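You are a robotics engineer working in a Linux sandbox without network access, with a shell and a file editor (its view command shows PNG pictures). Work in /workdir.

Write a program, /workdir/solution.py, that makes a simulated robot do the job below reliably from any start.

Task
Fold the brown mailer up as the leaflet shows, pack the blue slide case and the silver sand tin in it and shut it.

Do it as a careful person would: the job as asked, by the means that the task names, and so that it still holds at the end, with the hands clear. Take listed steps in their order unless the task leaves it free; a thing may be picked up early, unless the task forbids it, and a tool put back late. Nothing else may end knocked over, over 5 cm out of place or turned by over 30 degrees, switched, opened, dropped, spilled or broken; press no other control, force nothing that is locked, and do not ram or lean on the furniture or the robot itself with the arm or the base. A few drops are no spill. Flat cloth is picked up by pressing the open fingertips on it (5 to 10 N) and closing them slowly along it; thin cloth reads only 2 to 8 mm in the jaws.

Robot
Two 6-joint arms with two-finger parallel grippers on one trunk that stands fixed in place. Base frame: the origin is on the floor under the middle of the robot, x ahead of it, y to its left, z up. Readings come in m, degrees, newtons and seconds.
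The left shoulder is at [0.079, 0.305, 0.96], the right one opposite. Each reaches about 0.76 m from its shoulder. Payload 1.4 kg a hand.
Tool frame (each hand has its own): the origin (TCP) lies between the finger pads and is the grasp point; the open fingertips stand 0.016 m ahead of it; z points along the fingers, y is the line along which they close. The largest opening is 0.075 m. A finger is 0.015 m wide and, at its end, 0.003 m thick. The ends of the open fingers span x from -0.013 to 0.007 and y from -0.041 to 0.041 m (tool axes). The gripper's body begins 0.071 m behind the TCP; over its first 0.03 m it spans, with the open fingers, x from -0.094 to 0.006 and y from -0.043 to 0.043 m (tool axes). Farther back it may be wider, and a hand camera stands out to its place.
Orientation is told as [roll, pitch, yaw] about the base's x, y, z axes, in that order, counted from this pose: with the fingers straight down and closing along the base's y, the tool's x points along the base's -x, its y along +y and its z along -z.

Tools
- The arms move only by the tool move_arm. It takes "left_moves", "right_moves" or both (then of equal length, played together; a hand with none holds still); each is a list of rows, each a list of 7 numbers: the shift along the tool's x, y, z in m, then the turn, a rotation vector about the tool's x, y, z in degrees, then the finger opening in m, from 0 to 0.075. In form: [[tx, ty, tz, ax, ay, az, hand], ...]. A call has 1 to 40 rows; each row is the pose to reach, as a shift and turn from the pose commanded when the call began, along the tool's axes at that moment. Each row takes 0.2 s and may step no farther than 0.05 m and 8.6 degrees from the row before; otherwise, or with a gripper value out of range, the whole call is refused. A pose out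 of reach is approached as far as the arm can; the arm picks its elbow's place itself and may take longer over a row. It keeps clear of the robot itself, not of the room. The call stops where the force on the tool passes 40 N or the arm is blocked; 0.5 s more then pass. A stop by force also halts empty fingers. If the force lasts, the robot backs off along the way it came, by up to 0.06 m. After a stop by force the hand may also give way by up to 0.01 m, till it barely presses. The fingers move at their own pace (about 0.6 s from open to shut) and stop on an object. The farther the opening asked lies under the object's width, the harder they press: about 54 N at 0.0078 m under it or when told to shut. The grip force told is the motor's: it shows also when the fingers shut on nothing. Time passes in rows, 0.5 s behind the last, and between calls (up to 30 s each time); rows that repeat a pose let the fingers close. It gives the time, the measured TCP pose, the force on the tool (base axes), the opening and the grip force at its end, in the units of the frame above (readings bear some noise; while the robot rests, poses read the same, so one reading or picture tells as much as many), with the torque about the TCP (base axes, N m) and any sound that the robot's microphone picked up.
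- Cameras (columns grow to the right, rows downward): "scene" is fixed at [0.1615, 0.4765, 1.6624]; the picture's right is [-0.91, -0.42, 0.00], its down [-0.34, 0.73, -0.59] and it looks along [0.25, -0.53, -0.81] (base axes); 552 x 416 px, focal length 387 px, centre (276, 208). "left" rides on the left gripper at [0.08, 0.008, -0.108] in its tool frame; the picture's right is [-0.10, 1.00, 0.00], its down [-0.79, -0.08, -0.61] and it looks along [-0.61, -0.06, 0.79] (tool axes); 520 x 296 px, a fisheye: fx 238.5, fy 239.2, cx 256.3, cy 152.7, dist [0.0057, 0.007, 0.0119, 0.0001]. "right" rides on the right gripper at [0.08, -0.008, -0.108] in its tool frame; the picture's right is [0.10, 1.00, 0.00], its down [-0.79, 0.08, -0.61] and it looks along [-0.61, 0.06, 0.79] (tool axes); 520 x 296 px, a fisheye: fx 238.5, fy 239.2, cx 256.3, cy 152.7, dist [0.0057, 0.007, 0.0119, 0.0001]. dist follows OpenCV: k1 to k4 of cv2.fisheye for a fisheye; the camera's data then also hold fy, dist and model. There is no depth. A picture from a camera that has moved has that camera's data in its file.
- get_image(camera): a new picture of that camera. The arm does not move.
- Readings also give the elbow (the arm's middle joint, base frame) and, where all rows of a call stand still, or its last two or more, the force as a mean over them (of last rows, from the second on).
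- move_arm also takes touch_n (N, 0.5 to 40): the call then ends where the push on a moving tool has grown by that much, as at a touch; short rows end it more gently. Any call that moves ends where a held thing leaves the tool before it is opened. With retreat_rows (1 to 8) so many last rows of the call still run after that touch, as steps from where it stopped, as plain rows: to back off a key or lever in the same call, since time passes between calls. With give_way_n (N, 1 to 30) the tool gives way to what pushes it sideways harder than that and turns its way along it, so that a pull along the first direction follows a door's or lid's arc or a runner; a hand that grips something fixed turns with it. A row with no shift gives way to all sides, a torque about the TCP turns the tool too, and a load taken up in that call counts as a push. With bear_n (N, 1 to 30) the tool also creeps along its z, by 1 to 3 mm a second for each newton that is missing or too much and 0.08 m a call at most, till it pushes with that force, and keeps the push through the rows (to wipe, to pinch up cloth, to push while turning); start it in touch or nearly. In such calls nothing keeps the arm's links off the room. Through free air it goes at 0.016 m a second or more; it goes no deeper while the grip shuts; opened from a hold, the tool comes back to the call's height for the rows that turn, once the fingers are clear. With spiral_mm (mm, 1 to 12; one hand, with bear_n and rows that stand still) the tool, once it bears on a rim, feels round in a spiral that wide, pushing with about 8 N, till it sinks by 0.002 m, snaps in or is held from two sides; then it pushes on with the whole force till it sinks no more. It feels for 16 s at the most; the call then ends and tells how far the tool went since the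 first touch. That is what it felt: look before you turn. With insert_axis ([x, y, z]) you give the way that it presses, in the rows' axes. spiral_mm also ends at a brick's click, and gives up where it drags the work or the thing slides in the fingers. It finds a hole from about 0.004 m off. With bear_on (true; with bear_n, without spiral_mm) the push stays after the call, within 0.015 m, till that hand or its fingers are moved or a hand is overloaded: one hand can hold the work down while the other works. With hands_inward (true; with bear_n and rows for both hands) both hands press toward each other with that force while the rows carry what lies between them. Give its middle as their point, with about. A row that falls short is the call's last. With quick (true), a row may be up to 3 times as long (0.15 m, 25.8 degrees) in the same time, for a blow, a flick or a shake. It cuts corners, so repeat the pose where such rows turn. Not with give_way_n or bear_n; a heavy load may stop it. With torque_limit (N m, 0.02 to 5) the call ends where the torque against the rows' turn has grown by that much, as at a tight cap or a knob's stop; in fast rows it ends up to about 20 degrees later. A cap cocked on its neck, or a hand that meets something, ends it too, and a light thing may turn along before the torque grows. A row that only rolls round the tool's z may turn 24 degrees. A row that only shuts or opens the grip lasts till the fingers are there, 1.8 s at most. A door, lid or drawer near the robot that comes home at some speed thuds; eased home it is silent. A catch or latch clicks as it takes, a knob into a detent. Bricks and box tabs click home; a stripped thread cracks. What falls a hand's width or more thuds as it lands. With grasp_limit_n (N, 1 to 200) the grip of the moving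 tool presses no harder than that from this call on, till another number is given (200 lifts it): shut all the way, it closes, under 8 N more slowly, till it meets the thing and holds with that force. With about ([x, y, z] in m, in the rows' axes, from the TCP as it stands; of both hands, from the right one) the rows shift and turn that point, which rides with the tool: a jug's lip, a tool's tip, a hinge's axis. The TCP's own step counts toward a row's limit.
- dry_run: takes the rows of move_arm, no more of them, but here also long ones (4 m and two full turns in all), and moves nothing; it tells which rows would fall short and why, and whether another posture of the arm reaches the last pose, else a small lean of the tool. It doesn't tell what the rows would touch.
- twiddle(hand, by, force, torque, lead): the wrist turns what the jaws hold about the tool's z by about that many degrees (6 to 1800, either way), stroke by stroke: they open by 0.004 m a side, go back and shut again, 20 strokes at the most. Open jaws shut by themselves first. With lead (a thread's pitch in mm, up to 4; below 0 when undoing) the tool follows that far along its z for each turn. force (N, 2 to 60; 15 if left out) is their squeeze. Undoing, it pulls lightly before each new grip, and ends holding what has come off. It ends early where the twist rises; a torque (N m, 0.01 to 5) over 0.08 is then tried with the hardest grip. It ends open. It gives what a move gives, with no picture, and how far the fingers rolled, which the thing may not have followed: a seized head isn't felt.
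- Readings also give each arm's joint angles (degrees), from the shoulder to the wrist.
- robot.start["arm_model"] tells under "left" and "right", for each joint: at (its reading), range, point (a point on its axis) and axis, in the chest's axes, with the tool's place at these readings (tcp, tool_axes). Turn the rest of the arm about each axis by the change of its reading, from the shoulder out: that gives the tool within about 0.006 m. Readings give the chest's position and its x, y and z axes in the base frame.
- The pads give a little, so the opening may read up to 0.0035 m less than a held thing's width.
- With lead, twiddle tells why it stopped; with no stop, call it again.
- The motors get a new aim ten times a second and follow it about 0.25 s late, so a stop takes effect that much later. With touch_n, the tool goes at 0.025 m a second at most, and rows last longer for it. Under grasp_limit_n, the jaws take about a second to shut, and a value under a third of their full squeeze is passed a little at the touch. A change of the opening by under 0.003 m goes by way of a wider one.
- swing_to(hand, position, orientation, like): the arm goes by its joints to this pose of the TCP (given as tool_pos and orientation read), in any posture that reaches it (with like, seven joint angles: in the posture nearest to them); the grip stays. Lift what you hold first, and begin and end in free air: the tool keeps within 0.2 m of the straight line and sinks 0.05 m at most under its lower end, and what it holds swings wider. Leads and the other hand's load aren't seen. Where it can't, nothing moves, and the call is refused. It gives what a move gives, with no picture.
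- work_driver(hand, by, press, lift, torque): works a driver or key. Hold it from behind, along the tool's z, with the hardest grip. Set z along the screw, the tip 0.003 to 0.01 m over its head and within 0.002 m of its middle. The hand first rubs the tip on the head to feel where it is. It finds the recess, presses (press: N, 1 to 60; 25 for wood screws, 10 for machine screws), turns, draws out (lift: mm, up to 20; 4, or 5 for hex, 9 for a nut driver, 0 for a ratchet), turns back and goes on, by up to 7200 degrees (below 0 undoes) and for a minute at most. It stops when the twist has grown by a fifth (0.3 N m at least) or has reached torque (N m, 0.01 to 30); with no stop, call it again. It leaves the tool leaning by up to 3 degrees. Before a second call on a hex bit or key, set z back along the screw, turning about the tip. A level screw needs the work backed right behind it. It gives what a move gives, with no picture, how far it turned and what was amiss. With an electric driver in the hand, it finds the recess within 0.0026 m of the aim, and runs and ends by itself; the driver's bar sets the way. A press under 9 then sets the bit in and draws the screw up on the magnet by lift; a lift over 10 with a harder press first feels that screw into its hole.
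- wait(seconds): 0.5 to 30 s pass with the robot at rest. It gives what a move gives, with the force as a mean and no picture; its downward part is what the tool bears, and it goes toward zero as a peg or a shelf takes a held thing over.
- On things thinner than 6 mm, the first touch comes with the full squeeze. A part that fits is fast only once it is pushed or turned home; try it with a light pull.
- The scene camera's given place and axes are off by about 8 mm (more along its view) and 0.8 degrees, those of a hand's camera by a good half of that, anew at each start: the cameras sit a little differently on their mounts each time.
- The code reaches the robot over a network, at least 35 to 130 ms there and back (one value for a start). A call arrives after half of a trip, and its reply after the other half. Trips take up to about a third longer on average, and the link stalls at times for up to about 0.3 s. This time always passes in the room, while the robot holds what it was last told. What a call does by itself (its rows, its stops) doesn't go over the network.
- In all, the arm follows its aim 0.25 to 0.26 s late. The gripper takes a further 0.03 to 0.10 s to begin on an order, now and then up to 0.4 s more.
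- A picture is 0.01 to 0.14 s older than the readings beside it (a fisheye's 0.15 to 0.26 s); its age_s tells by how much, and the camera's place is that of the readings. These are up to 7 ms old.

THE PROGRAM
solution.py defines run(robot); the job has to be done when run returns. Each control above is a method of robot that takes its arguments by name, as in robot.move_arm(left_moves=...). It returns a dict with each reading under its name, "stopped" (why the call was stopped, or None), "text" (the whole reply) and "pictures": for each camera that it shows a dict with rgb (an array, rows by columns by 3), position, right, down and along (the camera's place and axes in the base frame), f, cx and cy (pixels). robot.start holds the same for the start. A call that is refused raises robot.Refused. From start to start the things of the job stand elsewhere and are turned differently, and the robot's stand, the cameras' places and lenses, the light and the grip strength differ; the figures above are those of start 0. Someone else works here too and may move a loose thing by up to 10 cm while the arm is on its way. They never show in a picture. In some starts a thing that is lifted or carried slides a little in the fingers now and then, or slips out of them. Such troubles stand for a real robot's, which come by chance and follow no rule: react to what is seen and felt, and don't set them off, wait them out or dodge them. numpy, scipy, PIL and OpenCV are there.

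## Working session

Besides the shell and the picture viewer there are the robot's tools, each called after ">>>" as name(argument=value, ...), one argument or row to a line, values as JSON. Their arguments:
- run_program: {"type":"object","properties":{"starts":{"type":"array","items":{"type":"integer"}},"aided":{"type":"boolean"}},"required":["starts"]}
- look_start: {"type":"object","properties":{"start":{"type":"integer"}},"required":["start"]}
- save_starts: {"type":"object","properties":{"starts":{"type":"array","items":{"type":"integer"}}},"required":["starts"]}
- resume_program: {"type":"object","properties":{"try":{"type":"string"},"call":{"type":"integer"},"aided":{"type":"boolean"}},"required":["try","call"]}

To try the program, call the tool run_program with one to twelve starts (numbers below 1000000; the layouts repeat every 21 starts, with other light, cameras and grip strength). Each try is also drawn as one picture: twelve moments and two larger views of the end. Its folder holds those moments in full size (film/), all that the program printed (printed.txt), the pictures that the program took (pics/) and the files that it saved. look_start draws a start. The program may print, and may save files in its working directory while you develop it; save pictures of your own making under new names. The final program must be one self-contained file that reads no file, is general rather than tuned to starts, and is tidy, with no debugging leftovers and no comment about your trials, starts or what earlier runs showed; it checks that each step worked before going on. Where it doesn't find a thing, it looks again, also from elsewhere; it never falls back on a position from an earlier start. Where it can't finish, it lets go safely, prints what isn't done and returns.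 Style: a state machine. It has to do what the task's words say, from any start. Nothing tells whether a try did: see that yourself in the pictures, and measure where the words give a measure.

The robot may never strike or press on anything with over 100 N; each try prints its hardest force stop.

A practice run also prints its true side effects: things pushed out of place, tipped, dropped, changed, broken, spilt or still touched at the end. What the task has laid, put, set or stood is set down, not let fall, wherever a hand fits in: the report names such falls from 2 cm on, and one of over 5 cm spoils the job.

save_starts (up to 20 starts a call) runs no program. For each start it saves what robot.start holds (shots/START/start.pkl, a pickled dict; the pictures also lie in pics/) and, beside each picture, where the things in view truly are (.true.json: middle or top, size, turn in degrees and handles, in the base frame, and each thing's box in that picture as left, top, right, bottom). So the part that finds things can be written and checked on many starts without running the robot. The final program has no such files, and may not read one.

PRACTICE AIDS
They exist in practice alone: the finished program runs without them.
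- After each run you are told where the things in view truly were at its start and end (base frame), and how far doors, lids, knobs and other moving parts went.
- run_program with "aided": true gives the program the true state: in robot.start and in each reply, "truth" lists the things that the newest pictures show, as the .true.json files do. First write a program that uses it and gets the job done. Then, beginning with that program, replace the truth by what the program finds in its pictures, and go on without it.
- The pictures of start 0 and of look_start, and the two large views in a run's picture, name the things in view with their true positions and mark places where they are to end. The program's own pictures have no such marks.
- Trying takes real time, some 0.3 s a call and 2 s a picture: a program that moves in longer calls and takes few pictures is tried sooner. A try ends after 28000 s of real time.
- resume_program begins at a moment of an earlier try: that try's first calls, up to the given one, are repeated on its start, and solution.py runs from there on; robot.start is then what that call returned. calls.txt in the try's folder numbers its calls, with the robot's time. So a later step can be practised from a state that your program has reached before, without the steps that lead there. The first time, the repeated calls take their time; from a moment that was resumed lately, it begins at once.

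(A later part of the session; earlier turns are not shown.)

```bash
cd /workdir; cat src/a_head.py src/b_model.py src/c_vis.py
```

```text
"""Fold the brown mailer, pack the slide case and the sand tin in it and shut it.

Lengths are in mm, angles in degrees and forces in N; only the calls to the robot use metres.
"""
import copy
import itertools
import re

import cv2
import numpy as np
from scipy import ndimage
from scipy.spatial.distance import cdist
from scipy.spatial.transform import Rotation as Rot

TABLE = 740.0
UP = np.array([0.0, 0.0, 1.0])
HANDS = ('left', 'right')
SIDE = {'left': 1, 'right': -1}
OTHER = {'left': 'right', 'right': 'left'}


class Trouble(Exception):
    """A step that can't be carried out as things stand."""


# ---------------------------------------------------------------- geometry
def turn_by(vector):
    return Rot.from_rotvec(np.radians(vector)).as_matrix()


def turn_of(R):
    return np.degrees(Rot.from_matrix(R).as_rotvec())


def rotv(axis, angle):
    return turn_by(np.asarray(axis, float) * angle / np.linalg.norm(axis))


def unit(azimuth):
    return np.array([np.cos(np.radians(azimuth)), np.sin(np.radians(azimuth)), 0.0])


def wrap(angle, period=360):
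    return (angle + period / 2) % period - period / 2


def aim(azimuth, tilt, roll):
    """Tool axes: fingers tilted from straight down toward an azimuth; roll 0 has the camera above, 90 to the left."""
    return rotv(UP, azimuth) @ rotv([0, 1, 0], -tilt) @ rotv(UP, roll) @ np.diag([1.0, -1.0, -1.0])


# ---------------------------------------------------------------- the arms
RANGES = np.array([[-148, 173], [-88, 118], [2, 175], [-88, 88], [2, 178], [-118, 118]], float)
STIFFNESS = np.array([180.0, 220.0, 180.0, 11.0, 10.5, 11.0]) * 1000    # N mm per radian
MIRROR = {'right': np.eye(3), 'left': np.diag([1.0, -1.0, 1.0])}
SHOULDER = np.array([60.0, -300.0, 960.0])
WRIST = np.array([-44.0, 0.0, -166.3])
UPPER_ARM, FOREARM, WRIST_LINK, ELBOW_KINK = 264.0, 252.2, 74.0, 13.75
TIP = np.array([1.0, 0.0, 16.0])
OPEN = 75.0


def inverse(hand, p, R):
    """Joint angles for a pose of the TCP, and how far they stay from their limits (below 0: out of reach)."""
    M = MIRROR[hand]
    p, R = M @ p, M @ R @ M
    w = p + R @ WRIST - SHOULDER
    swing = np.degrees(np.arctan2(w[1], w[0]))
    ahead, z = unit(swing), R[:, 2]
    pitch = np.arctan2(z @ ahead, z[2]) % (2 * np.pi)
    r, h = w @ ahead - 20 - WRIST_LINK * np.sin(pitch), w[2] - WRIST_LINK * np.cos(pitch)
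    bend = np.arccos(np.clip((r * r + h * h - UPPER_ARM ** 2 - FOREARM ** 2) / (2 * UPPER_ARM * FOREARM), -1, 1))
    lift = np.arctan2(r, h) - np.arctan2(FOREARM * np.sin(bend), UPPER_ARM + FOREARM * np.cos(bend))
    elbow = bend + np.radians(ELBOW_KINK)
    x0 = np.cos(pitch) * ahead - np.sin(pitch) * UP
    q = np.r_[swing, np.degrees([lift, elbow, pitch - lift - elbow, np.arccos(np.clip(z @ unit(swing + 90), -1, 1)),
                                 np.arctan2(np.cross(x0, R[:, 0]) @ z, x0 @ R[:, 0])])]
    return q, min((q - RANGES[:, 0]).min(), (RANGES[:, 1] - q).min(), UPPER_ARM + FOREARM - np.hypot(r, h))


def skeleton(q):
    """The right arm's shoulder, elbow, cuff and wrist, and the axis of the wrist's side joint."""
    def direction(angle):
        return np.sin(np.radians(angle)) * unit(q[0]) + np.cos(np.radians(angle)) * UP

    shoulder = SHOULDER + 20 * unit(q[0])
    elbow = shoulder + UPPER_ARM * direction(q[1])
    cuff = elbow + FOREARM * direction(q[1] + q[2] - ELBOW_KINK)
    return shoulder, elbow, cuff, cuff + WRIST_LINK * direction(q[1:4].sum()), direction(q[1:4].sum() + 90)


def forward(hand, q):
    """The TCP's place, the tool's axes, and the Jacobian (mm and radians per radian)."""
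    shoulder, elbow, cuff, wrist, x0 = skeleton(q)
    across = unit(q[0] + 90)
    z = rotv(x0, q[4] - 90) @ (wrist - cuff) / WRIST_LINK
    x = rotv(z, q[5]) @ x0
    R = np.column_stack([x, np.cross(z, x), z])
    p = wrist - R @ WRIST
    axes = np.array([UP, across, across, across, x0, z])
    sweep = np.cross(axes, p - np.array([SHOULDER, shoulder, elbow, cuff, wrist, wrist]))
    M = MIRROR[hand]
    return M @ p, M @ R @ M, np.vstack([M @ sweep.T, np.linalg.det(M) * M @ axes.T])


def leverage(hand, q, at):
    """Joint torques (N mm) for each newton that the tool's point `at` exerts."""
    _, R, J = forward(hand, q)
    return J[:3].T + np.cross(J[3:].T, R @ at)


# ---------------------------------------------------------------- the mailer
# Box frame, mm: origin under the middle of the base, x along its long side, y toward the lid, z up.
CARD = 3.0


def flip(points, sx=1, sy=1):
    return [(sx * x, sy * y) for x, y in points]


def symmetric(half):
    return half + flip(half, -1)[::-1]


def make_panels():
    """name -> (parent, point on the crease, direction away from the crease, outline), all as laid flat."""
    notch = [(10.5 * np.sin(a), -117.3 + 10.5 * np.cos(a)) for a in np.radians([22, 56, 90])]
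    corner = [(51.5 + 22 * np.cos(a), 257.5 + 22 * np.sin(a)) for a in np.radians([0, 30, 60, 90])]
    ear = [(85, 57.5), (131, 57.5), (135.5, 62), (135.5, 99.5), (110, 114), (85, 115)]
    wing = [(77, 119.5), (84, 120), (95, 124), (105, 130.5), (120, 148), (131.5, 163), (131.5, 195), (79, 215), (77, 215)]
    inner = [(158, 52), (219.5, 48.5), (219.5, 38), (222.5, 37), (222.5, 20), (219.5, 19)]
    panels = {
        'base': (None, (0, 0), (0, 0), symmetric([(88.3, -54.1), (88.3, 54.1)])),
        'front': ('base', (0, -54.1), (0, -1), symmetric(notch + [(85, -117.3), (85, -54.1)])),
        'back': ('base', (0, 54.1), (0, 1), symmetric([(85, 54.1), (85, 117)])),
        'lid': ('back', (0, 117), (0, 1), symmetric([(77, 117), (77, 215), (78.5, 215.5), (78.5, 221.7)])),
        'tuck': ('lid', (0, 221.7), (0, 1), symmetric([(73.5, 221.7)] + corner)),
    }
    for s, k in ((1, '+'), (-1, '-')):
        panels['wing' + k] = ('lid', (77 * s, 0), (s, 0), flip(wing, s))
        panels['front_ear' + k] = ('front', (85 * s, 0), (s, 0), flip(ear, s, -1))
        panels['back_ear' + k] = ('back', (85 * s, 0), (s, 0), flip(ear, s))
        panels['outer' + k] = ('base', (88.3 * s, 0), (s, 0), flip([(88.3, -55.5), (151.4, -55.5), (151.4, 55.5), (88.3, 55.5)], s))
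        panels['top' + k] = ('outer' + k, (151.4 * s, 0), (s, 0), flip([(151.4, -52), (158, -52), (158, 52), (151.4, 52)], s))
        panels['inner' + k] = ('top' + k, (158 * s, 0), (s, 0), flip(inner + flip(inner, 1, -1)[::-1], s))
    return {n: (parent, np.array([*at, CARD / 2]), np.array([*out, 0.0]), np.array(outline, float))
            for n, (parent, at, out, outline) in panels.items()}


PANELS = make_panels()
CREASES = [n for n in PANELS if n != 'base']


def fold(angles):
    """name -> (R, t) that takes a panel's flat coordinates to the box frame."""
    poses = {'base': (np.eye(3), np.zeros(3))}
    for name in CREASES:
        parent, at, out, _ = PANELS[name]
        R = rotv([out[1], -out[0], 0], angles.get(name, 0.0))
        Rp, tp = poses[parent]
        poses[name] = (Rp @ R, Rp @ (at - R @ at) + tp)
    return poses


def on_panel(angles, name, x, y, z=CARD / 2):
    R, t = fold(angles)[name]
    return R @ [x, y, z] + t


# ---------------------------------------------------------------- pictures
class View:
    """A picture with its camera. `brown` is about 0 on the table and 0.14 on card; `dark` marks the robot's hands."""

    def __init__(self, picture, tone=None, mailer=None):
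        self.rgb = np.asarray(picture['rgb'])[..., :3]
        u, _, vt = np.linalg.svd(np.array([picture['right'], picture['down'], picture['along']], float).T)
        self.R = u @ vt
        self.p = np.array(picture['position'], float) * 1000
        self.f = np.array([picture['f'], picture.get('fy', picture['f'])], float)
        self.c = np.array([picture['cx'], picture['cy']], float)
        self.k = np.array(picture['dist'], float) if picture.get('model') == 'fisheye' else None
        self.pivot, self.hand, self.joints = self.p, None, None
        rgb = cv2.GaussianBlur(self.rgb.astype(np.float32), (0, 0), 0.7)
        total = rgb.sum(2)
        self.light = np.log(total + 30)
        self.brown = (rgb[..., 0] - rgb[..., 2]) / (total + 30)
        dim = total < 0.5 * np.percentile(total, 75)
        self.tone = self.table_tone(dim, mailer) if tone is None else tone
        self.brown -= self.tone
        dark = dim & (np.abs(self.brown) < 0.07)
        self.dark = cv2.morphologyEx(dark.astype(np.uint8), cv2.MORPH_OPEN, np.ones((4, 4), np.uint8))

    def table_tone(self, dim, mailer):
        P = np.mgrid[360:640:8, -560:560:8, TABLE:TABLE + 1].reshape(3, -1).T
        if mailer is not None:
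            P = P[first_hit(*mailer.panels(), self.p, P - self.p)[1] < 0]
        uv = self.project(P)
        column, row = uv[self.inside(uv)].astype(int).T
        values = self.brown[row, column][~dim[row, column]]
        if len(values) < 100:
            raise Trouble('a camera does not see the table')
        return float(np.median(values[np.abs(values - np.percentile(values, 20)) < 0.04]))

    def lens(self, X):
        if self.k is None:
            return self.c + self.f * X[..., :2] / np.maximum(X[..., 2:], 1.0)
        r = np.hypot(X[..., 0], X[..., 1]) + 1e-9
        t = np.arctan2(r, X[..., 2])
        return self.c + self.f * X[..., :2] * (t * np.polyval([*self.k[::-1], 1], t * t) / r)[..., None]

    def project(self, P):
        return self.lens((P - self.p) @ self.R)

    def rays(self, uv):
        xy = (np.asarray(uv, float) - self.c) / self.f
        r = np.hypot(xy[..., 0], xy[..., 1]) + 1e-9
        t = np.arctan(r) if self.k is None else r
        for _ in range(0 if self.k is None else 6):
            t = r / np.polyval([*self.k[::-1], 1], t * t)
        return np.concatenate([xy * (np.sin(t) / r)[..., None], np.cos(t)[..., None]], -1) @ self.R.T

    def on_plane(self, uv, z):
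        d = self.rays(uv)
        return self.p + d * ((z - self.p[2]) / np.minimum(d[..., 2], -1e-3))[..., None]

    def inside(self, uv, margin=0):
        h, w = self.brown.shape
        return (uv[..., 0] >= margin) & (uv[..., 1] >= margin) & (uv[..., 0] <= w - 1 - margin) & (uv[..., 1] <= h - 1 - margin)

    def sample(self, image, uv, border=0.0):
        flat = uv.reshape(-1, 2)
        return ndimage.map_coordinates(image, [flat[:, 1], flat[:, 0]], order=1, cval=border, output=np.float32).reshape(uv.shape[:-1])

    def moved(self, error):
        """The same picture with its camera shifted by error[:3] (mm) and turned by error[3:] (degrees) about the pivot."""
        other = copy.copy(self)
        turn = turn_by(error[3:])
        other.R = turn @ self.R
        other.pivot = self.pivot + error[:3]
        other.p = other.pivot + turn @ (self.p - self.pivot)
        return other


def panel_stencils():
    """Each panel as a raster of half millimetres, for ray tests."""
    stencils = {}
    for name, (_, _, _, outline) in PANELS.items():
        corner = outline.min(0) - 1
        size = np.ceil((outline.max(0) + 1 - corner) * 2).astype(int) + 1
        raster = np.zeros(size[::-1], np.uint8)
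        cv2.fillPoly(raster, [np.round((outline - corner) * 2).astype(np.int32)], 1)
        for slot in SLOTS if name == 'base' else ():
            cv2.fillPoly(raster, [np.round((slot - corner) * 2).astype(np.int32)], 0)
        stencils[name] = (corner, raster > 0)
    return stencils


SLOTS = [np.array(flip([(79.2, 17), (84.2, 17), (84.2, 40), (79.2, 40)], sx, sy)) for sx in (1, -1) for sy in (1, -1)]
STENCILS = panel_stencils()
NAMES = list(PANELS)


def covers(name, xy):
    corner, raster = STENCILS[name]
    ij = np.clip(np.round((xy - corner) * 2), 0, np.array(raster.shape[::-1]) - 1).astype(int)
    return raster[ij[..., 1], ij[..., 0]]


def edge_points(spacing=6.0):
    """Points along every panel's outline: panel, place, outward direction, and the panel across the crease or -1."""
    rows = []
    for i, (name, (parent, _, _, outline)) in enumerate(PANELS.items()):
        joined = [j for j, n in enumerate(NAMES) if n == parent or PANELS[n][0] == name]
        for loop in [outline] + (SLOTS if name == 'base' else []):
            for a, b in zip(loop, np.roll(loop, -1, 0)):
                length = np.linalg.norm(b - a)
                count = int(length / spacing + 0.3)
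                for k in range(count):
                    p = a + (b - a) * (k + 0.5) / count
                    out = np.array([b[1] - a[1], a[0] - b[0]]) / length
                    out *= -1 if covers(name, p + 1.2 * out) else 1
                    across = [j for j in joined if covers(NAMES[j], p + 0.8 * out)]
                    if not across or across[0] < i:
                        rows.append([i, *p, CARD / 2, *out, 0, across[0] if across else -1])
    rows = np.array(rows)
    return rows[:, 0].astype(int), rows[:, 1:4], rows[:, 4:7], rows[:, 7].astype(int)


EDGE_PANEL, EDGE_AT, EDGE_OUT, EDGE_ACROSS = edge_points()


def lineage(name):
    return [] if name == 'base' else [name] + lineage(PANELS[name][0])


CARRIES = np.array([[crease in lineage(name) for name in NAMES] for crease in CREASES])


class Mailer:
    """Where the mailer lies (mm, degrees; base frame) and how far each crease is bent."""

    def __init__(self, x, y, yaw, angles=None):
        self.x, self.y, self.yaw = x, y, yaw
        self.angles = {name: 0.0 for name in CREASES} | (angles or {})

    @property
    def origin(self):
        return np.array([self.x, self.y, TABLE])

    @property
    def axes(self):
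        return rotv(UP, self.yaw)

    def panels(self):
        poses = fold(self.angles)
        return (self.axes @ np.array([poses[n][0] for n in NAMES]),
                np.array([poses[n][1] for n in NAMES]) @ self.axes.T + self.origin)


def first_hit(Rs, ts, eye, directions):
    """Distance along each ray to the nearest panel, and that panel (-1 for none)."""
    depth, which = np.full(len(directions), np.inf), np.full(len(directions), -1)
    for i, name in enumerate(NAMES):
        start, d = (eye - ts[i]) @ Rs[i], directions @ Rs[i]
        t = (CARD / 2 - start[2]) / np.where(np.abs(d[:, 2]) < 1e-6, 1e-6, d[:, 2])
        hit = (t > 0) & (t < depth) & covers(name, start[:2] + t[:, None] * d[:, :2])
        depth[hit], which[hit] = t[hit], i
    return depth, which


def visible_edges(view, mailer):
    """The edge points that the view should show: index, place, pixel, normal in the picture, and whether they stand against the background."""
    Rs, ts = mailer.panels()
    R = Rs[EDGE_PANEL]
    P = np.einsum('nij,nj->ni', R, EDGE_AT) + ts[EDGE_PANEL]
    out, face = np.einsum('nij,nj->ni', R, EDGE_OUT), R[:, :, 2]
    distance = np.linalg.norm(P - view.p, axis=1)
    sight = (P - view.p) / distance[:, None]
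    along = np.cross(out, face)
    across = np.cross(along, sight)
    sine = np.linalg.norm(across, axis=1)
    across *= (np.where((across * out).sum(1) < 0, -1, 1) / np.maximum(sine, 1e-6))[:, None]
    crease = EDGE_ACROSS >= 0
    rim = P + across * (CARD / 2 * np.where(crease, 1.0, np.abs((across * face).sum(1))))[:, None]
    keep = np.flatnonzero(view.inside(view.project(P), 3) & (sine > 0.3) & (sight @ view.R[:, 2] > 0.3))
    if not len(keep):
        return keep, np.zeros((0, 3)), np.zeros((0, 2)), np.zeros((0, 2)), np.zeros(0, bool)
    P, rim, across, along, distance, sight, crease = (a[keep] for a in (P, rim, across, along, distance, sight, crease))
    gap = np.maximum(3.5, 3.0 * distance / view.f[0])[:, None]
    beyond = P + across * gap - view.p
    free = first_hit(Rs, ts, view.p, sight)[0] > distance - 4
    behind, panel = first_hit(Rs, ts, view.p, beyond / np.linalg.norm(beyond, axis=1)[:, None])
    outline = panel < 0
    bent = np.abs((Rs[panel][:, :, 2] * face[keep]).sum(1)) < 0.85
    good = free & (outline | ((behind > distance - 8) & (bent | (behind > distance + 8))))
    P = np.where(outline[:, None], rim, P)
    uv = view.project(P)
    tangent = view.project(P + along) - uv
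    normal = tangent[:, ::-1] * [1, -1] / np.linalg.norm(tangent, axis=1)[:, None]
    normal *= np.sign(((view.project(P + across) - uv) * normal).sum(1))[:, None]
    return keep[good], P[good], uv[good], normal[good], outline[good]


def find_edges(view, uv, normal, outline, reach):
    """For each point: how far along its normal (pixels) the picture shows the edge, and how plainly (0 to 1)."""
    steps = np.arange(-reach - 2, reach + 3)
    tangent = normal[:, ::-1] * [1, -1]
    at = uv[:, None, None] + steps[None, :, None, None] * normal[:, None, None] + np.array([-1.5, 0, 1.5])[None, None, :, None] * tangent[:, None, None]
    brown, light = view.sample(view.brown, at).mean(2), view.sample(view.light, at).mean(2)
    hidden = ndimage.maximum_filter1d(view.sample(view.dark, at[:, :, 1], 1.0), 7, axis=1)[:, 2:-2] > 0.3
    fall = (brown[:, 1:-3] - brown[:, 3:-1]) / 0.09
    step = np.abs(light[:, 1:-3] - light[:, 3:-1]) / 0.2
    line = (np.minimum(light[:, :-4], light[:, 4:]) - light[:, 2:-2]) / 0.1
    inner = np.maximum(step, line) * (np.minimum(brown[:, :-4], brown[:, 4:]) > 0.09)
    response = np.where(outline[:, None], fall * (brown[:, :-4] > 0.09), inner) * ~hidden
    peak = np.zeros(response.shape, bool)
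    peak[:, 1:-1] = (response[:, 1:-1] >= response[:, :-2]) & (response[:, 1:-1] > response[:, 2:])
    rating = np.tanh(1.5 * response) * peak * np.exp(-0.7 * (steps[2:-2] / reach) ** 2)
    best = np.clip(rating.argmax(1), 1, 2 * reach - 1)
    rows = np.arange(len(uv))
    a, b, c = (response[rows, best + k] for k in (-1, 0, 1))
    offset = best - reach + np.clip(0.5 * (a - c) / np.minimum(a - 2 * b + c, -1e-6), -0.5, 0.5)
    return offset, np.clip((b - 0.2) / 0.4, 0, 1) * peak[rows, best], hidden[:, reach]


def finger_outline():
    """Points on the open fingers' silhouettes as the hand's own camera sees them (tool frame): place, direction, outward."""
    up = np.arange(4.5, 46, 3.0)
    thick = np.interp(up, [4.5, 25.5, 28.5, 31.5, 43.5], [2.8, 6.5, 7.1, 8.2, 13.2])
    slant = np.interp(up, [4.5, 10.5, 16.5, 22.5, 43.5], [-7.4, -13.0, -17.7, -21.7, -34.9])
    lines = [(np.c_[x + 0 * up, s * (37.5 + y + 0 * up), 16 - up], [0, s * out, 0])
             for s in (1, -1) for x, y, out in ((7.0, thick, 1.0), (slant, 0.0, -1.0))]
    return (np.vstack([p for p, _ in lines]), np.vstack([np.gradient(p, axis=0) for p, _ in lines]),
            np.vstack([np.tile(n, (len(up), 1)) for _, n in lines]))


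def mount_error(view, tcp, axes):
    """How far a hand's camera sits off its given place (mm, tool axes), from its open fingers; None if they aren't plain."""
    places, directions, outward = finger_outline()
    grey = cv2.GaussianBlur(view.rgb.astype(np.float32).sum(2), (0, 0), 0.6)
    error = np.zeros(3)
    for reach in (18, 10, 5, 3):
        def pixel(step):
            return view.project(tcp + (places + step - error) @ axes.T)
        uv = pixel(0)
        tangent = pixel(0.1 * directions) - uv
        normal = tangent[:, ::-1] * [1, -1] / np.linalg.norm(tangent, axis=1)[:, None]
        normal *= np.sign(((pixel(outward) - uv) * normal).sum(1))[:, None]
        profile = view.sample(grey, uv[:, None] + np.arange(-reach - 1, reach + 2)[None, :, None] * normal[:, None])
        rise = (profile[:, 2:] - profile[:, :-2]) * (profile[:, :-2] < 330)
        best = np.clip(rise.argmax(1), 1, 2 * reach - 1)
        a, b, c = (rise[np.arange(len(uv)), best + k] for k in (-1, 0, 1))
        offset = best - reach + np.clip(0.5 * (a - c) / np.minimum(a - 2 * b + c, -1e-6), -0.5, 0.5)
        J = np.stack([((pixel(-0.1 * e) - uv) * normal).sum(1) * 10 for e in np.eye(3)], 1)
        move = np.zeros(3)
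        for spread in (reach, reach / 2, max(reach / 4, 0.7)):
            w = np.clip((b - 20) / 50, 0, 1) / (1 + ((offset - J @ move) / spread) ** 2) ** 2
            move = np.linalg.solve((J.T * w) @ J + np.eye(3) / 25, J.T @ (w * offset) - error / 25)
        error += move
    return error if (w > 0.3).mean() > 0.6 else None


MAP_STEP = 4.0
MAP = np.mgrid[-200:1000:MAP_STEP, -800:800:MAP_STEP, TABLE:TABLE + 1].transpose(1, 2, 3, 0)[:, :, 0]


def search_mailer(view, mailer, turns):
    """The place on the whole table where the mailer's silhouette, turned by one of `turns`, matches best, and the match (to 1)."""
    uv = view.project(MAP)
    seen = view.sample(1.0 - view.dark, uv) * ((MAP - view.p) @ view.R[:, 2] > 50)
    card = (np.clip((view.sample(view.brown, uv) - 0.085) / 0.025, -1, 1) * seen).astype(np.float32)
    half, best = 80, (-1.0, mailer)
    card = cv2.copyMakeBorder(card, *[half] * 4, cv2.BORDER_CONSTANT, value=0)
    for turn in turns:
        trial = Mailer(mailer.x, mailer.y, mailer.yaw + turn, mailer.angles)
        shape = np.zeros((2 * half + 1, 2 * half + 1), np.uint8)
        for (_, _, _, outline), R, t in zip(PANELS.values(), *trial.panels()):
            sight = outline @ R[:, :2].T + t - view.p
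            shadow = view.p + sight * (TABLE - view.p[2]) / np.minimum(sight[:, 2:], -20) - trial.origin
            cv2.fillPoly(shape, [np.round(shadow[:, 1::-1] / MAP_STEP + half).astype(np.int32)], 1)
        pattern = 2.0 * shape - cv2.dilate(shape, np.ones((13, 13), np.uint8))
        scores = cv2.matchTemplate(card, (pattern / np.abs(pattern).sum()).astype(np.float32), cv2.TM_CCORR)
        i, j = np.unravel_index(scores.argmax(), scores.shape)
        if scores[i, j] > best[0]:
            best = (float(scores[i, j]), Mailer(*MAP[i, j, :2], trial.yaw, mailer.angles))
    return best[1], best[0]
```

```bash
cd /workdir; cat src/c_wis.py src/d_belief.py src/e_rig.py
```

```text
# ---------------------------------------------------------------- the things to pack and the table
CASE, TIN = 'blue slide case', 'silver sand tin'
SIZE = {CASE: np.array([81.0, 37.0, 19.0]), TIN: np.array([54.0, 54.0, 18.0])}
CELL = 2.0


def slope(image):
    """An image's gradient as complex numbers."""
    image = cv2.GaussianBlur(image.astype(np.float32), (0, 0), 0.8)
    return cv2.Sobel(image, -1, 0, 1) / 8 + 1j * cv2.Sobel(image, -1, 1, 0) / 8


def unsigned(field):
    return field * field / (np.abs(field) + 1e-9)


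def drawn(inside, yaw):
    """The gradient of a shape that is given by a test on its own coordinates."""
    x, y = np.mgrid[-50:50.1:CELL / 4, -50:50.1:CELL / 4]
    c, s = unit(yaw)[:2]
    return slope(cv2.blur(inside(c * x + s * y, c * y - s * x).astype(np.float32), (4, 4))[::4, ::4])


def block(length, width, off=0.0):
    return lambda x, y: (np.abs(x) < length / 2) & (np.abs(y - off) < width / 2)


def agreement(field, pattern):
    field, pattern = (np.dstack([a.real, a.imag]).astype(np.float32) for a in (field, pattern / np.abs(pattern).sum()))
    return cv2.matchTemplate(field, pattern, cv2.TM_CCORR)


def find_item(view, name, middle, half, floor=TABLE):
    """The best match of an item's top within `half` (x, y) of a place: its score (to 1), and its x, y and yaw."""
    x, y = (np.arange(-h - 50, h + 50.1, CELL) + m for m, h in zip(middle, half))
    P = np.stack([*np.meshgrid(x, y, indexing='ij'), np.full((len(x), len(y)), floor + SIZE[name][2])], -1)
    uv = view.project(P)
    brown, light = view.sample(view.brown, uv), view.sample(view.light, uv)
    blue = np.clip((-brown - 0.06) / 0.16, 0, 1)
    seen = ((view.sample(view.dark, uv, 1.0) < 0.1) & ((P - view.p) @ view.R[:, 2] > 20)) | (blue > 0.5)
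    seen = cv2.erode(seen.astype(np.uint8), np.ones((3, 3), np.uint8))

    def field(image, faint):
        gradient = slope(image)
        return seen * gradient / (np.abs(gradient) + faint)

    if name == CASE:
        edges = field(blue, 0.05)
        scores = {yaw: agreement(edges, drawn(block(81, 37), yaw) - drawn(block(66, 29), yaw)) for yaw in range(0, 180, 3)}
    else:
        seen &= cv2.dilate(blue, np.ones((13, 13), np.uint8)) < 0.5
        edges, stripe = field(light, 0.02), field(brown, 0.015)
        rim = agreement(unsigned(edges), unsigned(drawn(lambda x, y: np.hypot(x, y) < 26.5, 0)))
        scores = {yaw: 0.4 * rim + 0.4 * agreement(edges, drawn(block(37, 28, -2), yaw)) + 0.2 * agreement(stripe, drawn(block(37, 4, 14), yaw))
                  for yaw in range(0, 360, 12)}
    yaw = max(scores, key=lambda yaw: scores[yaw].max())
    i, j = np.unravel_index(scores[yaw].argmax(), scores[yaw].shape)
    return float(scores[yaw][i, j]), np.array([x[i] + 50, y[j] + 50, yaw])


def chart(views):
    """For each cell of the map: in which share of the views it looks like bare table, and like white paper."""
    bare, white, seen = np.zeros((3, *MAP.shape[:2]))
    for view in views:
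        uv, sight = view.project(MAP), MAP - view.p
        visible = view.inside(uv) & (sight @ view.R[:, 2] > 50) & (sight[..., 2] < -0.3 * np.linalg.norm(sight, axis=2))
        visible &= view.sample(view.dark, uv) < 0.1
        brown, light = view.sample(view.brown, uv), view.sample(view.light, uv)
        grey = visible & (np.abs(brown) < 0.025)
        if grey.sum() > 500:
            light = light - np.median(light[grey])
            bare += grey & (np.abs(light) < 0.3)
            white += visible & (light > 0.15) & (brown > 0.015) & (brown < 0.09)
            seen += visible
    return bare / (seen + 0.3), white / (seen + 0.3)


def largest(mask):
    labels, count = ndimage.label(mask)
    return labels == 1 + np.bincount(labels.ravel(), minlength=count + 2)[1:].argmax()


def table_and_leaflet(views):
    """The table's lower and upper corner (x, y), and points on the face of the leaflet, which leans back."""
    bare, white = chart(views)
    table = ndimage.binary_opening(bare > 0.45, iterations=3)
    paper = MAP[largest(ndimage.binary_opening(ndimage.binary_closing(white > 0.4, iterations=3), iterations=2))]
    rows = np.flatnonzero(largest(table.sum(1) > 0.3 * table.sum(1).max()))
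    columns = np.flatnonzero(table[rows].sum(0) > 0.3 * len(rows))
    if min(len(rows), len(columns)) < 50:
        raise Trouble('the table is not in sight')
    bounds = np.array([MAP[rows[0], columns[0], :2], MAP[rows[-1], columns[-1], :2]])
    if len(paper) < 500:
        return bounds, np.array([[bounds[1, 0], 0, TABLE]])
    foot = np.array([paper[paper[:, 1] == y][0] for y in np.unique(paper[:, 1])[::3]])
    foot = foot[foot[:, 0] < foot[:, 0].min() + 90]
    return bounds, np.vstack([foot + [0.2 * z, 0, z] for z in range(0, 300, 25)])


# ---------------------------------------------------------------- what is known
PLACE = np.arange(3)
CREASE = {name: 3 + i for i, name in enumerate(CREASES)}
# An arm's error: joint offsets, shift and turn of its base, of its tool, and a rest that holds near one posture only.
ARM_SD = np.array([2.0] * 6 + [12.0] * 3 + [0.7] * 3 + [1.5] * 3 + [0.5] * 3 + [1.0] * 3 + [0.25] * 3)
ARM = {hand: 3 + len(CREASES) + len(ARM_SD) * i + np.arange(len(ARM_SD)) for i, hand in enumerate(HANDS)}
SCENE = ARM['right'][-1] + 1 + np.arange(6)
REACHES = (20, 14, 10, 7, 5, 4, 3, 3)


def cross_matrix(v):
    return np.cross(np.eye(3), v)


class Belief:
    """A Kalman filter over the mailer's place and creases and the errors of both arms and of the scene camera."""

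    def __init__(self):
        sd = np.r_[[100.0, 100.0, 60.0], [0.3] * len(CREASES), ARM_SD, ARM_SD, [8.0] * 3, [0.8] * 3]
        self.mean, self.cov = np.zeros(len(sd)), np.diag(sd ** 2)
        self.posture = {hand: np.zeros(6) for hand in HANDS}

    def mailer(self, x=None):
        x = self.mean if x is None else x
        return Mailer(*x[PLACE], {name: x[i] for name, i in CREASE.items()})

    def assume(self, index, value, sd):
        self.mean[index] = value
        self.cov[index, :] = self.cov[:, index] = 0
        self.cov[index, index] = np.square(sd)

    def loosen(self, index, sd):
        self.cov[index, index] += np.square(sd)

    def nearness(self, hand, q):
        return np.exp(-0.5 * np.sum(((q - self.posture[hand]) / 45) ** 2))

    def true_pose(self, hand, q, x=None):
        """Where the TCP truly is at these joint readings, and how that changes with the arm's errors."""
        e = (self.mean if x is None else x)[ARM[hand]]
        near, shoulder = self.nearness(hand, q), MIRROR[hand] @ SHOULDER
        p, R, J = forward(hand, q + e[:6])
        one, nil = np.eye(3), np.zeros((3, 3))
        change = np.block([[np.radians(J[:3]), one, np.radians(cross_matrix(shoulder - p)), R, nil, near * one, nil],
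                           [J[3:], nil, one, nil, R, nil, near * one]])
        p, R = shoulder + turn_by(e[9:12]) @ (p - shoulder) + e[6:9], turn_by(e[9:12]) @ R
        return p + R @ e[12:15] + near * e[18:21], turn_by(near * e[21:24]) @ R @ turn_by(e[15:18]), change

    def joints_for(self, hand, p, R):
        """The joint readings at which the TCP truly has this pose, and their margin."""
        offsets = self.mean[ARM[hand]][:6]
        goal_p, goal_R = p, R
        for _ in range(3):
            q, margin = inverse(hand, goal_p, goal_R)
            q = q - offsets
            got_p, got_R, _ = self.true_pose(hand, q)
            goal_p, goal_R = goal_p + p - got_p, R @ got_R.T @ goal_R
        return q, min(margin + 3, (q - RANGES[:, 0]).min(), (RANGES[:, 1] - q).min(), q[2] - ELBOW_KINK - 8)

    def corrected(self, view, x=None):
        """The view with its camera where it truly is, the errors that this depends on, and how."""
        x = self.mean if x is None else x
        if view.hand is None:
            return view.moved(x[SCENE]), SCENE, np.eye(6)
        read_p, read_R, _ = forward(view.hand, view.joints)
        p, R, change = self.true_pose(view.hand, view.joints, x)
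        return view.moved(np.r_[p - read_p, turn_of(R @ read_R.T)]), ARM[view.hand], change

    def arrive(self, view):
        """Let the posture-bound part of an arm's error fade as far as the arm has moved since its last picture."""
        if view.hand is not None:
            near, local = self.nearness(view.hand, view.joints), ARM[view.hand][18:]
            self.mean[local] *= near
            self.cov[local, :] *= near
            self.cov[:, local] *= near
            self.loosen(local, ARM_SD[18:] * np.sqrt(1.1 - near ** 2))
            self.posture[view.hand] = view.joints

    def slopes(self, view, x, P, panel, normal):
        """How far the pictures of points on panels move along the given normals for each unit of the state."""
        view, errors, change = self.corrected(view, x)
        mailer, uv = self.mailer(x), view.project(P)
        Rs, ts = mailer.panels()
        pull = np.stack([((view.project(P + 0.1 * e) - uv) * normal).sum(1) * 10 for e in np.eye(3)], 1)
        J = np.zeros((len(P), len(x)))
        J[:, PLACE] = np.c_[pull[:, :2], np.radians(np.cross(P - mailer.origin, pull)[:, 2])]
        for carried, (name, i) in zip(CARRIES, CREASE.items()):
            (_, at, out, _), n = PANELS[name], NAMES.index(name)
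            J[:, i] = np.radians(np.cross(P - (Rs[n] @ at + ts[n]), pull) @ (Rs[n] @ np.cross(out, UP))) * carried[panel]
        J[:, errors] = -np.c_[pull, np.radians(np.cross(P - view.pivot, pull))] @ change
        return J

    def fit(self, view, x, reaches=REACHES):
        """From state x on, fit the mailer's edges to the picture: (score, share of the edges found, state, information)."""
        prior = np.linalg.inv(self.cov)
        for reach in reaches:
            seen = self.corrected(view, x)[0]
            index, P, uv, normal, outline = visible_edges(seen, self.mailer(x))
            if len(index) < 8:
                return -np.inf, 0.0, x, prior
            offset, plain, hidden = find_edges(seen, uv, normal, outline, reach)
            J = self.slopes(view, x, P, EDGE_PANEL[index], normal)
            worth = np.where(outline, 1.0, 0.1 if reach > 10 else 0.4)
            move = np.zeros(len(x))
            for spread in np.geomspace(reach, max(1.0, reach / 5), 5):
                w = plain * worth / (1 + ((offset - J @ move) / spread) ** 2) ** 2 / (4 * spread ** 2)
                information = (J.T * w) @ J + prior
                move = np.linalg.solve(information, J.T @ (w * offset) - prior @ (x - self.mean))
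            x = x + move
        found, expected = (plain * worth * (np.abs(offset - J @ move) < 1.5)).sum(), (worth * ~hidden).sum()
        surprise = (x - self.mean) @ prior @ (x - self.mean)
        return found - 0.4 * (expected - found) - 0.5 * surprise, found / max(expected, 20), x, information

    def drawn_to(self, view, mailer):
        """The likeliest state in which the view shows the mailer at the given place."""
        corners = np.array(flip([(80, 50), (80, -50)]) + flip([(80, 50), (80, -50)], -1)) @ np.eye(2, 3)
        x, prior = self.mean.copy(), np.linalg.inv(self.cov)
        wanted = self.corrected(view)[0].project(corners @ mailer.axes.T + mailer.origin)
        normals = np.tile(np.eye(2), (4, 1))
        for _ in range(4):
            P = corners @ self.mailer(x).axes.T + self.mailer(x).origin
            miss = (wanted - self.corrected(view, x)[0].project(P)).ravel()
            J = self.slopes(view, x, np.repeat(P, 2, 0), np.zeros(8, int), normals)
            x += np.linalg.solve(J.T @ J / 4 + prior, J.T @ miss / 4 - prior @ (x - self.mean))
        return x

    def observe(self, view, start=None):
        """Learn from a picture, trying other angles for the creases that are little known. Returns the share of edges found."""
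        self.arrive(view)
        best = self.fit(view, self.mean if start is None else start)
        for i in CREASE.values():
            sd = np.sqrt(self.cov[i, i])
            if sd > 4:
                for step in (-2, -1, 1, 2):
                    x = best[2].copy()
                    x[i] = self.mean[i] + step * sd
                    best = max(best, self.fit(view, x, REACHES[2:]), key=lambda fit: fit[0])
        _, share, x, information = best
        if share > 0.45:
            self.mean, self.cov = x, np.linalg.inv(information)
        return share


# ---------------------------------------------------------------- moving and looking
def hull(opening):
    """Boxes (lower and upper corner, tool axes) that enclose a hand."""
    boxes = [[(-94, -43, -101), (6, 43, -71)], [(-80, -36, -200), (-8, 36, -101)], [(0, -22, -130), (96, 22, -96)]]
    for back, thick, low, high in ((-13, 4, 6, 16), (-23, 7, -10, 6), (-35, 13, -27, -10), (-55, 18, -50, -27), (-77, 23, -71, -50)):
        boxes += [[(back, opening / 2, low), (7, opening / 2 + thick, high)], [(back, -opening / 2 - thick, low), (7, -opening / 2, high)]]
    return np.array(boxes, float)


def hull_points(opening, count=2):
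    grid = np.mgrid[0:1:count * 1j, 0:1:count * 1j, 0:1:count * 1j].reshape(3, -1).T
    return np.vstack([low + grid * (high - low) for low, high in hull(opening)])


def panel_points(name):
    outline = PANELS[name][3]
    grid = np.mgrid[outline[:, 0].min():outline[:, 0].max():14, outline[:, 1].min():outline[:, 1].max():14].reshape(2, -1).T
    rim = [np.linspace(a, b, int(np.linalg.norm(b - a) / 14) + 1, endpoint=False) for a, b in zip(outline, np.roll(outline, -1, 0))]
    return np.vstack([grid[covers(name, grid)], *rim]) @ np.eye(2, 3) + UP * CARD / 2


LIMB = 38.0
PANEL_POINTS = [panel_points(name) for name in NAMES]
RAISES = np.array([[0, 0, 0, 0, 0, 0], [0, -8, 0, 8, 0, 0], [0, -18, 2, 14, 0, 0], [0, -25, 22, 0, 0, 0], [0, -35, 5, 10, 0, 0],
                   [0, 0, -25, 22, 0, 0], [0, -12, -30, 38, 0, 0]], float)


class Rig:
    """The robot's arms and cameras, worked in the mailer's frame through what is known of their errors."""

    def __init__(self, robot):
        self.robot, self.reading, self.belief = robot, robot.start, Belief()
        self.command = {hand: (*self.read_pose(hand), min(self.opening(hand), OPEN)) for hand in HANDS}
        self.tones, self.mounts, self.others, self.holds = {}, {hand: [] for hand in HANDS}, {}, {}
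        self.mailer, self.view, self.clicks = self.belief.mailer(), None, 0

    def read_pose(self, hand):
        turn = Rot.from_euler('xyz', self.reading[hand + '_orientation'], degrees=True).as_matrix()
        return np.array(self.reading[hand + '_tool_pos']) * 1000, turn @ np.diag([-1.0, 1.0, -1.0])

    def opening(self, hand):
        return self.reading[hand + '_grip_width'] * 1000

    def joints(self, hand):
        return inverse(hand, *self.read_pose(hand))[0]

    def pose(self, hand, at=TIP):
        """Where a point of the tool is, and the tool's axes, in the mailer's frame."""
        p, R, _ = self.belief.true_pose(hand, self.joints(hand))
        return (p + R @ at - self.mailer.origin) @ self.mailer.axes, self.mailer.axes.T @ R

    def force(self, hand, at=TIP):
        """The force that a point of the tool exerts (mailer's frame), from how far the soft joints lag."""
        q, trust = self.joints(hand), np.array([1, 1, 1, 8, 8, 8.0])
        torque = STIFFNESS * np.radians(inverse(hand, *self.command[hand][:2])[0] - q)
        return np.linalg.lstsq(leverage(hand, q, at) * trust[:, None], torque * trust, rcond=None)[0] @ self.mailer.axes

    def posture(self, hand, place, R, at=TIP):
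        axes = self.mailer.axes
        return self.belief.joints_for(hand, self.mailer.origin + axes @ (place - R @ at), axes @ R)

    def way(self, hand, place, R, force=(0, 0, 0), grip=None, at=TIP):
        """The command that puts a point of the tool at a place of the mailer's frame, exerting a force there."""
        q, margin = self.posture(hand, place, R, at)
        if margin < 0:
            raise Trouble(f'the {hand} arm does not reach {np.round(place)}')
        return *forward(hand, q + np.degrees(leverage(hand, q, at) @ self.mailer.axes @ force / STIFFNESS))[:2], grip

    def rows(self, hand, ways, step, turn):
        rows, (p0, R0, grip) = [], self.command[hand]
        for p, R, opening in ways:
            swing, grip = turn_of(R0.T @ R), grip if opening is None else opening
            count = int(max(np.linalg.norm(p - p0) / step, np.linalg.norm(swing) / turn)) + 1
            rows += [(p0 + (p - p0) * i / count, R0 @ turn_by(swing * i / count), grip) for i in range(1, count + 1)]
            p0, R0 = p, R
        return rows

    def move(self, ways, step=45.0, turn=8.0, hold=0, loose=False, **options):
        """Play each hand's list of commands; raises Trouble where the robot stops. With `loose`, card may leave the fingers."""
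        rows = {hand: self.rows(hand, ways[hand], step, turn) for hand in ways}
        count = max(map(len, rows.values())) + hold
        rows = {hand: mine + mine[-1:] * (count - len(mine)) for hand, mine in rows.items()}
        for first in range(0, count, 40):
            moves = {}
            for hand, mine in rows.items():
                p0, R0, _ = self.command[hand]
                moves[hand + '_moves'] = [np.r_[(p - p0) @ R0 / 1000, turn_of(R0.T @ R), grip / 1000].tolist()
                                          for p, R, grip in mine[first:first + 40]]
                self.command[hand] = mine[first:first + 40][-1]
            self.reading = self.robot.move_arm(**moves, **options)
            self.clicks += str(self.reading.get('heard')).count('click')
            why = self.reading['stopped'] or next((key for key in self.reading if 'out of reach' in key), None)
            if why:
                for hand in rows:
                    self.command[hand] = (*self.read_pose(hand), self.command[hand][2])
                row = re.search(r'row (\d+)', why)
                if loose and row and 'left the tool' in why:
                    done = first + int(row.group(1))
                    return self.move({hand: mine[done:] or mine[-1:] for hand, mine in rows.items()}, step, turn, 0, done < count, **options)
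                raise Trouble(f'the robot stopped: {why}')

    def go(self, hand, *ways, **options):
        self.move({hand: ways}, **options)

    def settle(self, hand, place, R, force=(0, 0, 0), at=TIP, **options):
        """Go to a place and make up for the arm's lag; returns the shift that this took."""
        shift = np.zeros(3)
        for _ in range(4):
            self.go(hand, self.way(hand, place + shift, R, force, at=at), **options)
            miss = place - self.pose(hand, at)[0]
            if np.linalg.norm(miss) < 1.3:
                break
            shift = shift + np.clip(miss, -5, 5)
        return shift

    def grip(self, hand, opening, **options):
        self.go(hand, (*self.command[hand][:2], opening), **options)

    def wait(self, seconds):
        self.reading = self.robot.wait(seconds=seconds)

    def limbs(self, hand, q):
        """The middles of balls that enclose the forearm and the wrist with its motor."""
        _, elbow, cuff, wrist, back = skeleton(q)
        balls = np.vstack([np.linspace(elbow, cuff, 7)[2:], (cuff + wrist) / 2, wrist, wrist - 35 * back, wrist - 66 * back]) @ MIRROR[hand]
        (read_p, read_R, _), (p, R, _) = forward(hand, q), self.belief.true_pose(hand, q)
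        return (balls - read_p) @ read_R @ R.T + p

    def obstacles(self, hand, but=None):
        other = OTHER[hand]
        p, R, _ = self.belief.true_pose(other, self.joints(other))
        card = [points @ Rn.T + t for points, Rn, t in zip(PANEL_POINTS, *self.mailer.panels())]
        skin = (self.limbs(other, self.joints(other))[:, None] + LIMB * np.vstack([np.eye(3), -np.eye(3)])).reshape(-1, 3)
        return np.vstack([*card, hull_points(self.opening(other), 3) @ R.T + p, skin, *[points for name, points in self.others.items() if name != but]])

    def clearance(self, hand, q, opening, obstacles, floor=TABLE):
        p, R, _ = self.belief.true_pose(hand, q)
        boxes, corners, near = hull(opening), hull_points(opening) @ R.T + p, (obstacles - p) @ R
        near = near[np.abs(near - [0, 0, -90]).max(1) < 160][:, None]
        gaps = np.linalg.norm(np.maximum(np.maximum(boxes[:, 0] - near, near - boxes[:, 1]), 0), axis=2)
        trunk = np.maximum(corners[:, 0] - 120, corners[:, 2] - 895).min()
        balls = self.limbs(hand, q)
        arm = min(cdist(balls, obstacles).min(), balls[:, 2].min() - TABLE) - LIMB
        return min(gaps.min(initial=60), corners[:, 2].min() - floor, trunk, arm)

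    def route(self, hand, goal, opening, room=25.0):
        """Postures from the present one to the goal: straight in the joints where that is clear, else over the top."""
        start, obstacles = inverse(hand, *self.command[hand][:2])[0], self.obstacles(hand)
        ends = [self.clearance(hand, q, opening, obstacles) for q in (start, goal)]
        best = (-np.inf, None)
        for i, j in sorted(np.ndindex(len(RAISES), len(RAISES)), key=sum):
            stops = np.clip([start, start + RAISES[i], goal + RAISES[j], goal], *RANGES.T)
            path = np.vstack([np.linspace(a, b, int(np.abs(b - a).max() / 5) + 2)[1:] for a, b in zip(stops, stops[1:]) if (a != b).any()] or [goal])
            places = np.array([forward(hand, q)[0] for q in (start, *path)])
            gone = np.cumsum(np.linalg.norm(np.diff(places, axis=0), axis=1))
            needed = np.minimum(room, np.minimum(ends[0] + 0.15 * gone, ends[1] + 0.15 * (gone[-1] - gone)))
            spare = np.inf
            for q, need in zip(path, needed):
                spare = min(spare, self.clearance(hand, q, opening, obstacles) - need)
                if spare < best[0]:
                    break
            best = max(best, (spare, path), key=lambda option: option[0])
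            if spare > -3:
                break
        if best[0] < 5 - room:
            raise Trouble(f'the {hand} hand finds no free way')
        return best[1]

    def fly(self, hand, way):
        """Go through free air to a command."""
        grip = self.command[hand][2] if way[2] is None else way[2]
        path = self.route(hand, inverse(hand, *way[:2])[0], grip)
        self.go(hand, *[(*forward(hand, q)[:2], grip) for q in path], hold=1)

    def rest(self, hand, azimuth=0):
        self.fly(hand, (np.array([300.0, 420.0 * SIDE[hand], 930.0]), aim(azimuth, 0, 180), OPEN))

    def picture(self, camera):
        view = View(self.robot.get_image(camera=camera)['pictures'][camera], self.tones.get(camera), self.mailer if camera in HANDS else None)
        self.tones[camera] = view.tone
        if camera in HANDS:
            view.pivot, axes = self.read_pose(camera)
            view.hand, view.joints = camera, self.joints(camera)
            if self.opening(camera) > OPEN - 1 and len(self.mounts[camera]) < 5:
                self.mounts[camera] += [e for e in [mount_error(view, view.pivot, axes)] if e is not None]
            view.p = view.p + axes @ np.median(self.mounts[camera] or [np.zeros(3)], axis=0)
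        return view

    def look(self, camera, search=False):
        """Take a picture and learn from it; with `search`, or where the mailer isn't as expected, seek it all over the table."""
        view = self.picture(camera)
        share = 0.0 if search else self.belief.observe(view)
        if share <= 0.45:
            trial = copy.deepcopy(self.belief)
            found, match = search_mailer(trial.corrected(view)[0], trial.mailer(), np.arange(-40, 41, 4))
            if np.linalg.norm(found.origin - trial.mailer().origin) > 45 or not search:
                trial.loosen(PLACE, [30, 30, 15])
            share = trial.observe(view, trial.drawn_to(view, found))
            if share > 0.6:
                self.belief = trial
        self.mailer, self.view = self.belief.mailer(), view
        return share

    def unsure(self, place=0.0, turn=0.0, **creases):
        """Note that the mailer may have slid and turned by so much, and give creases a new (angle, doubt)."""
        self.belief.loosen(PLACE, [place, place, turn])
        for name, (angle, doubt) in creases.items():
            self.belief.assume(CREASE[name], angle, doubt)
        self.mailer = self.belief.mailer()
```

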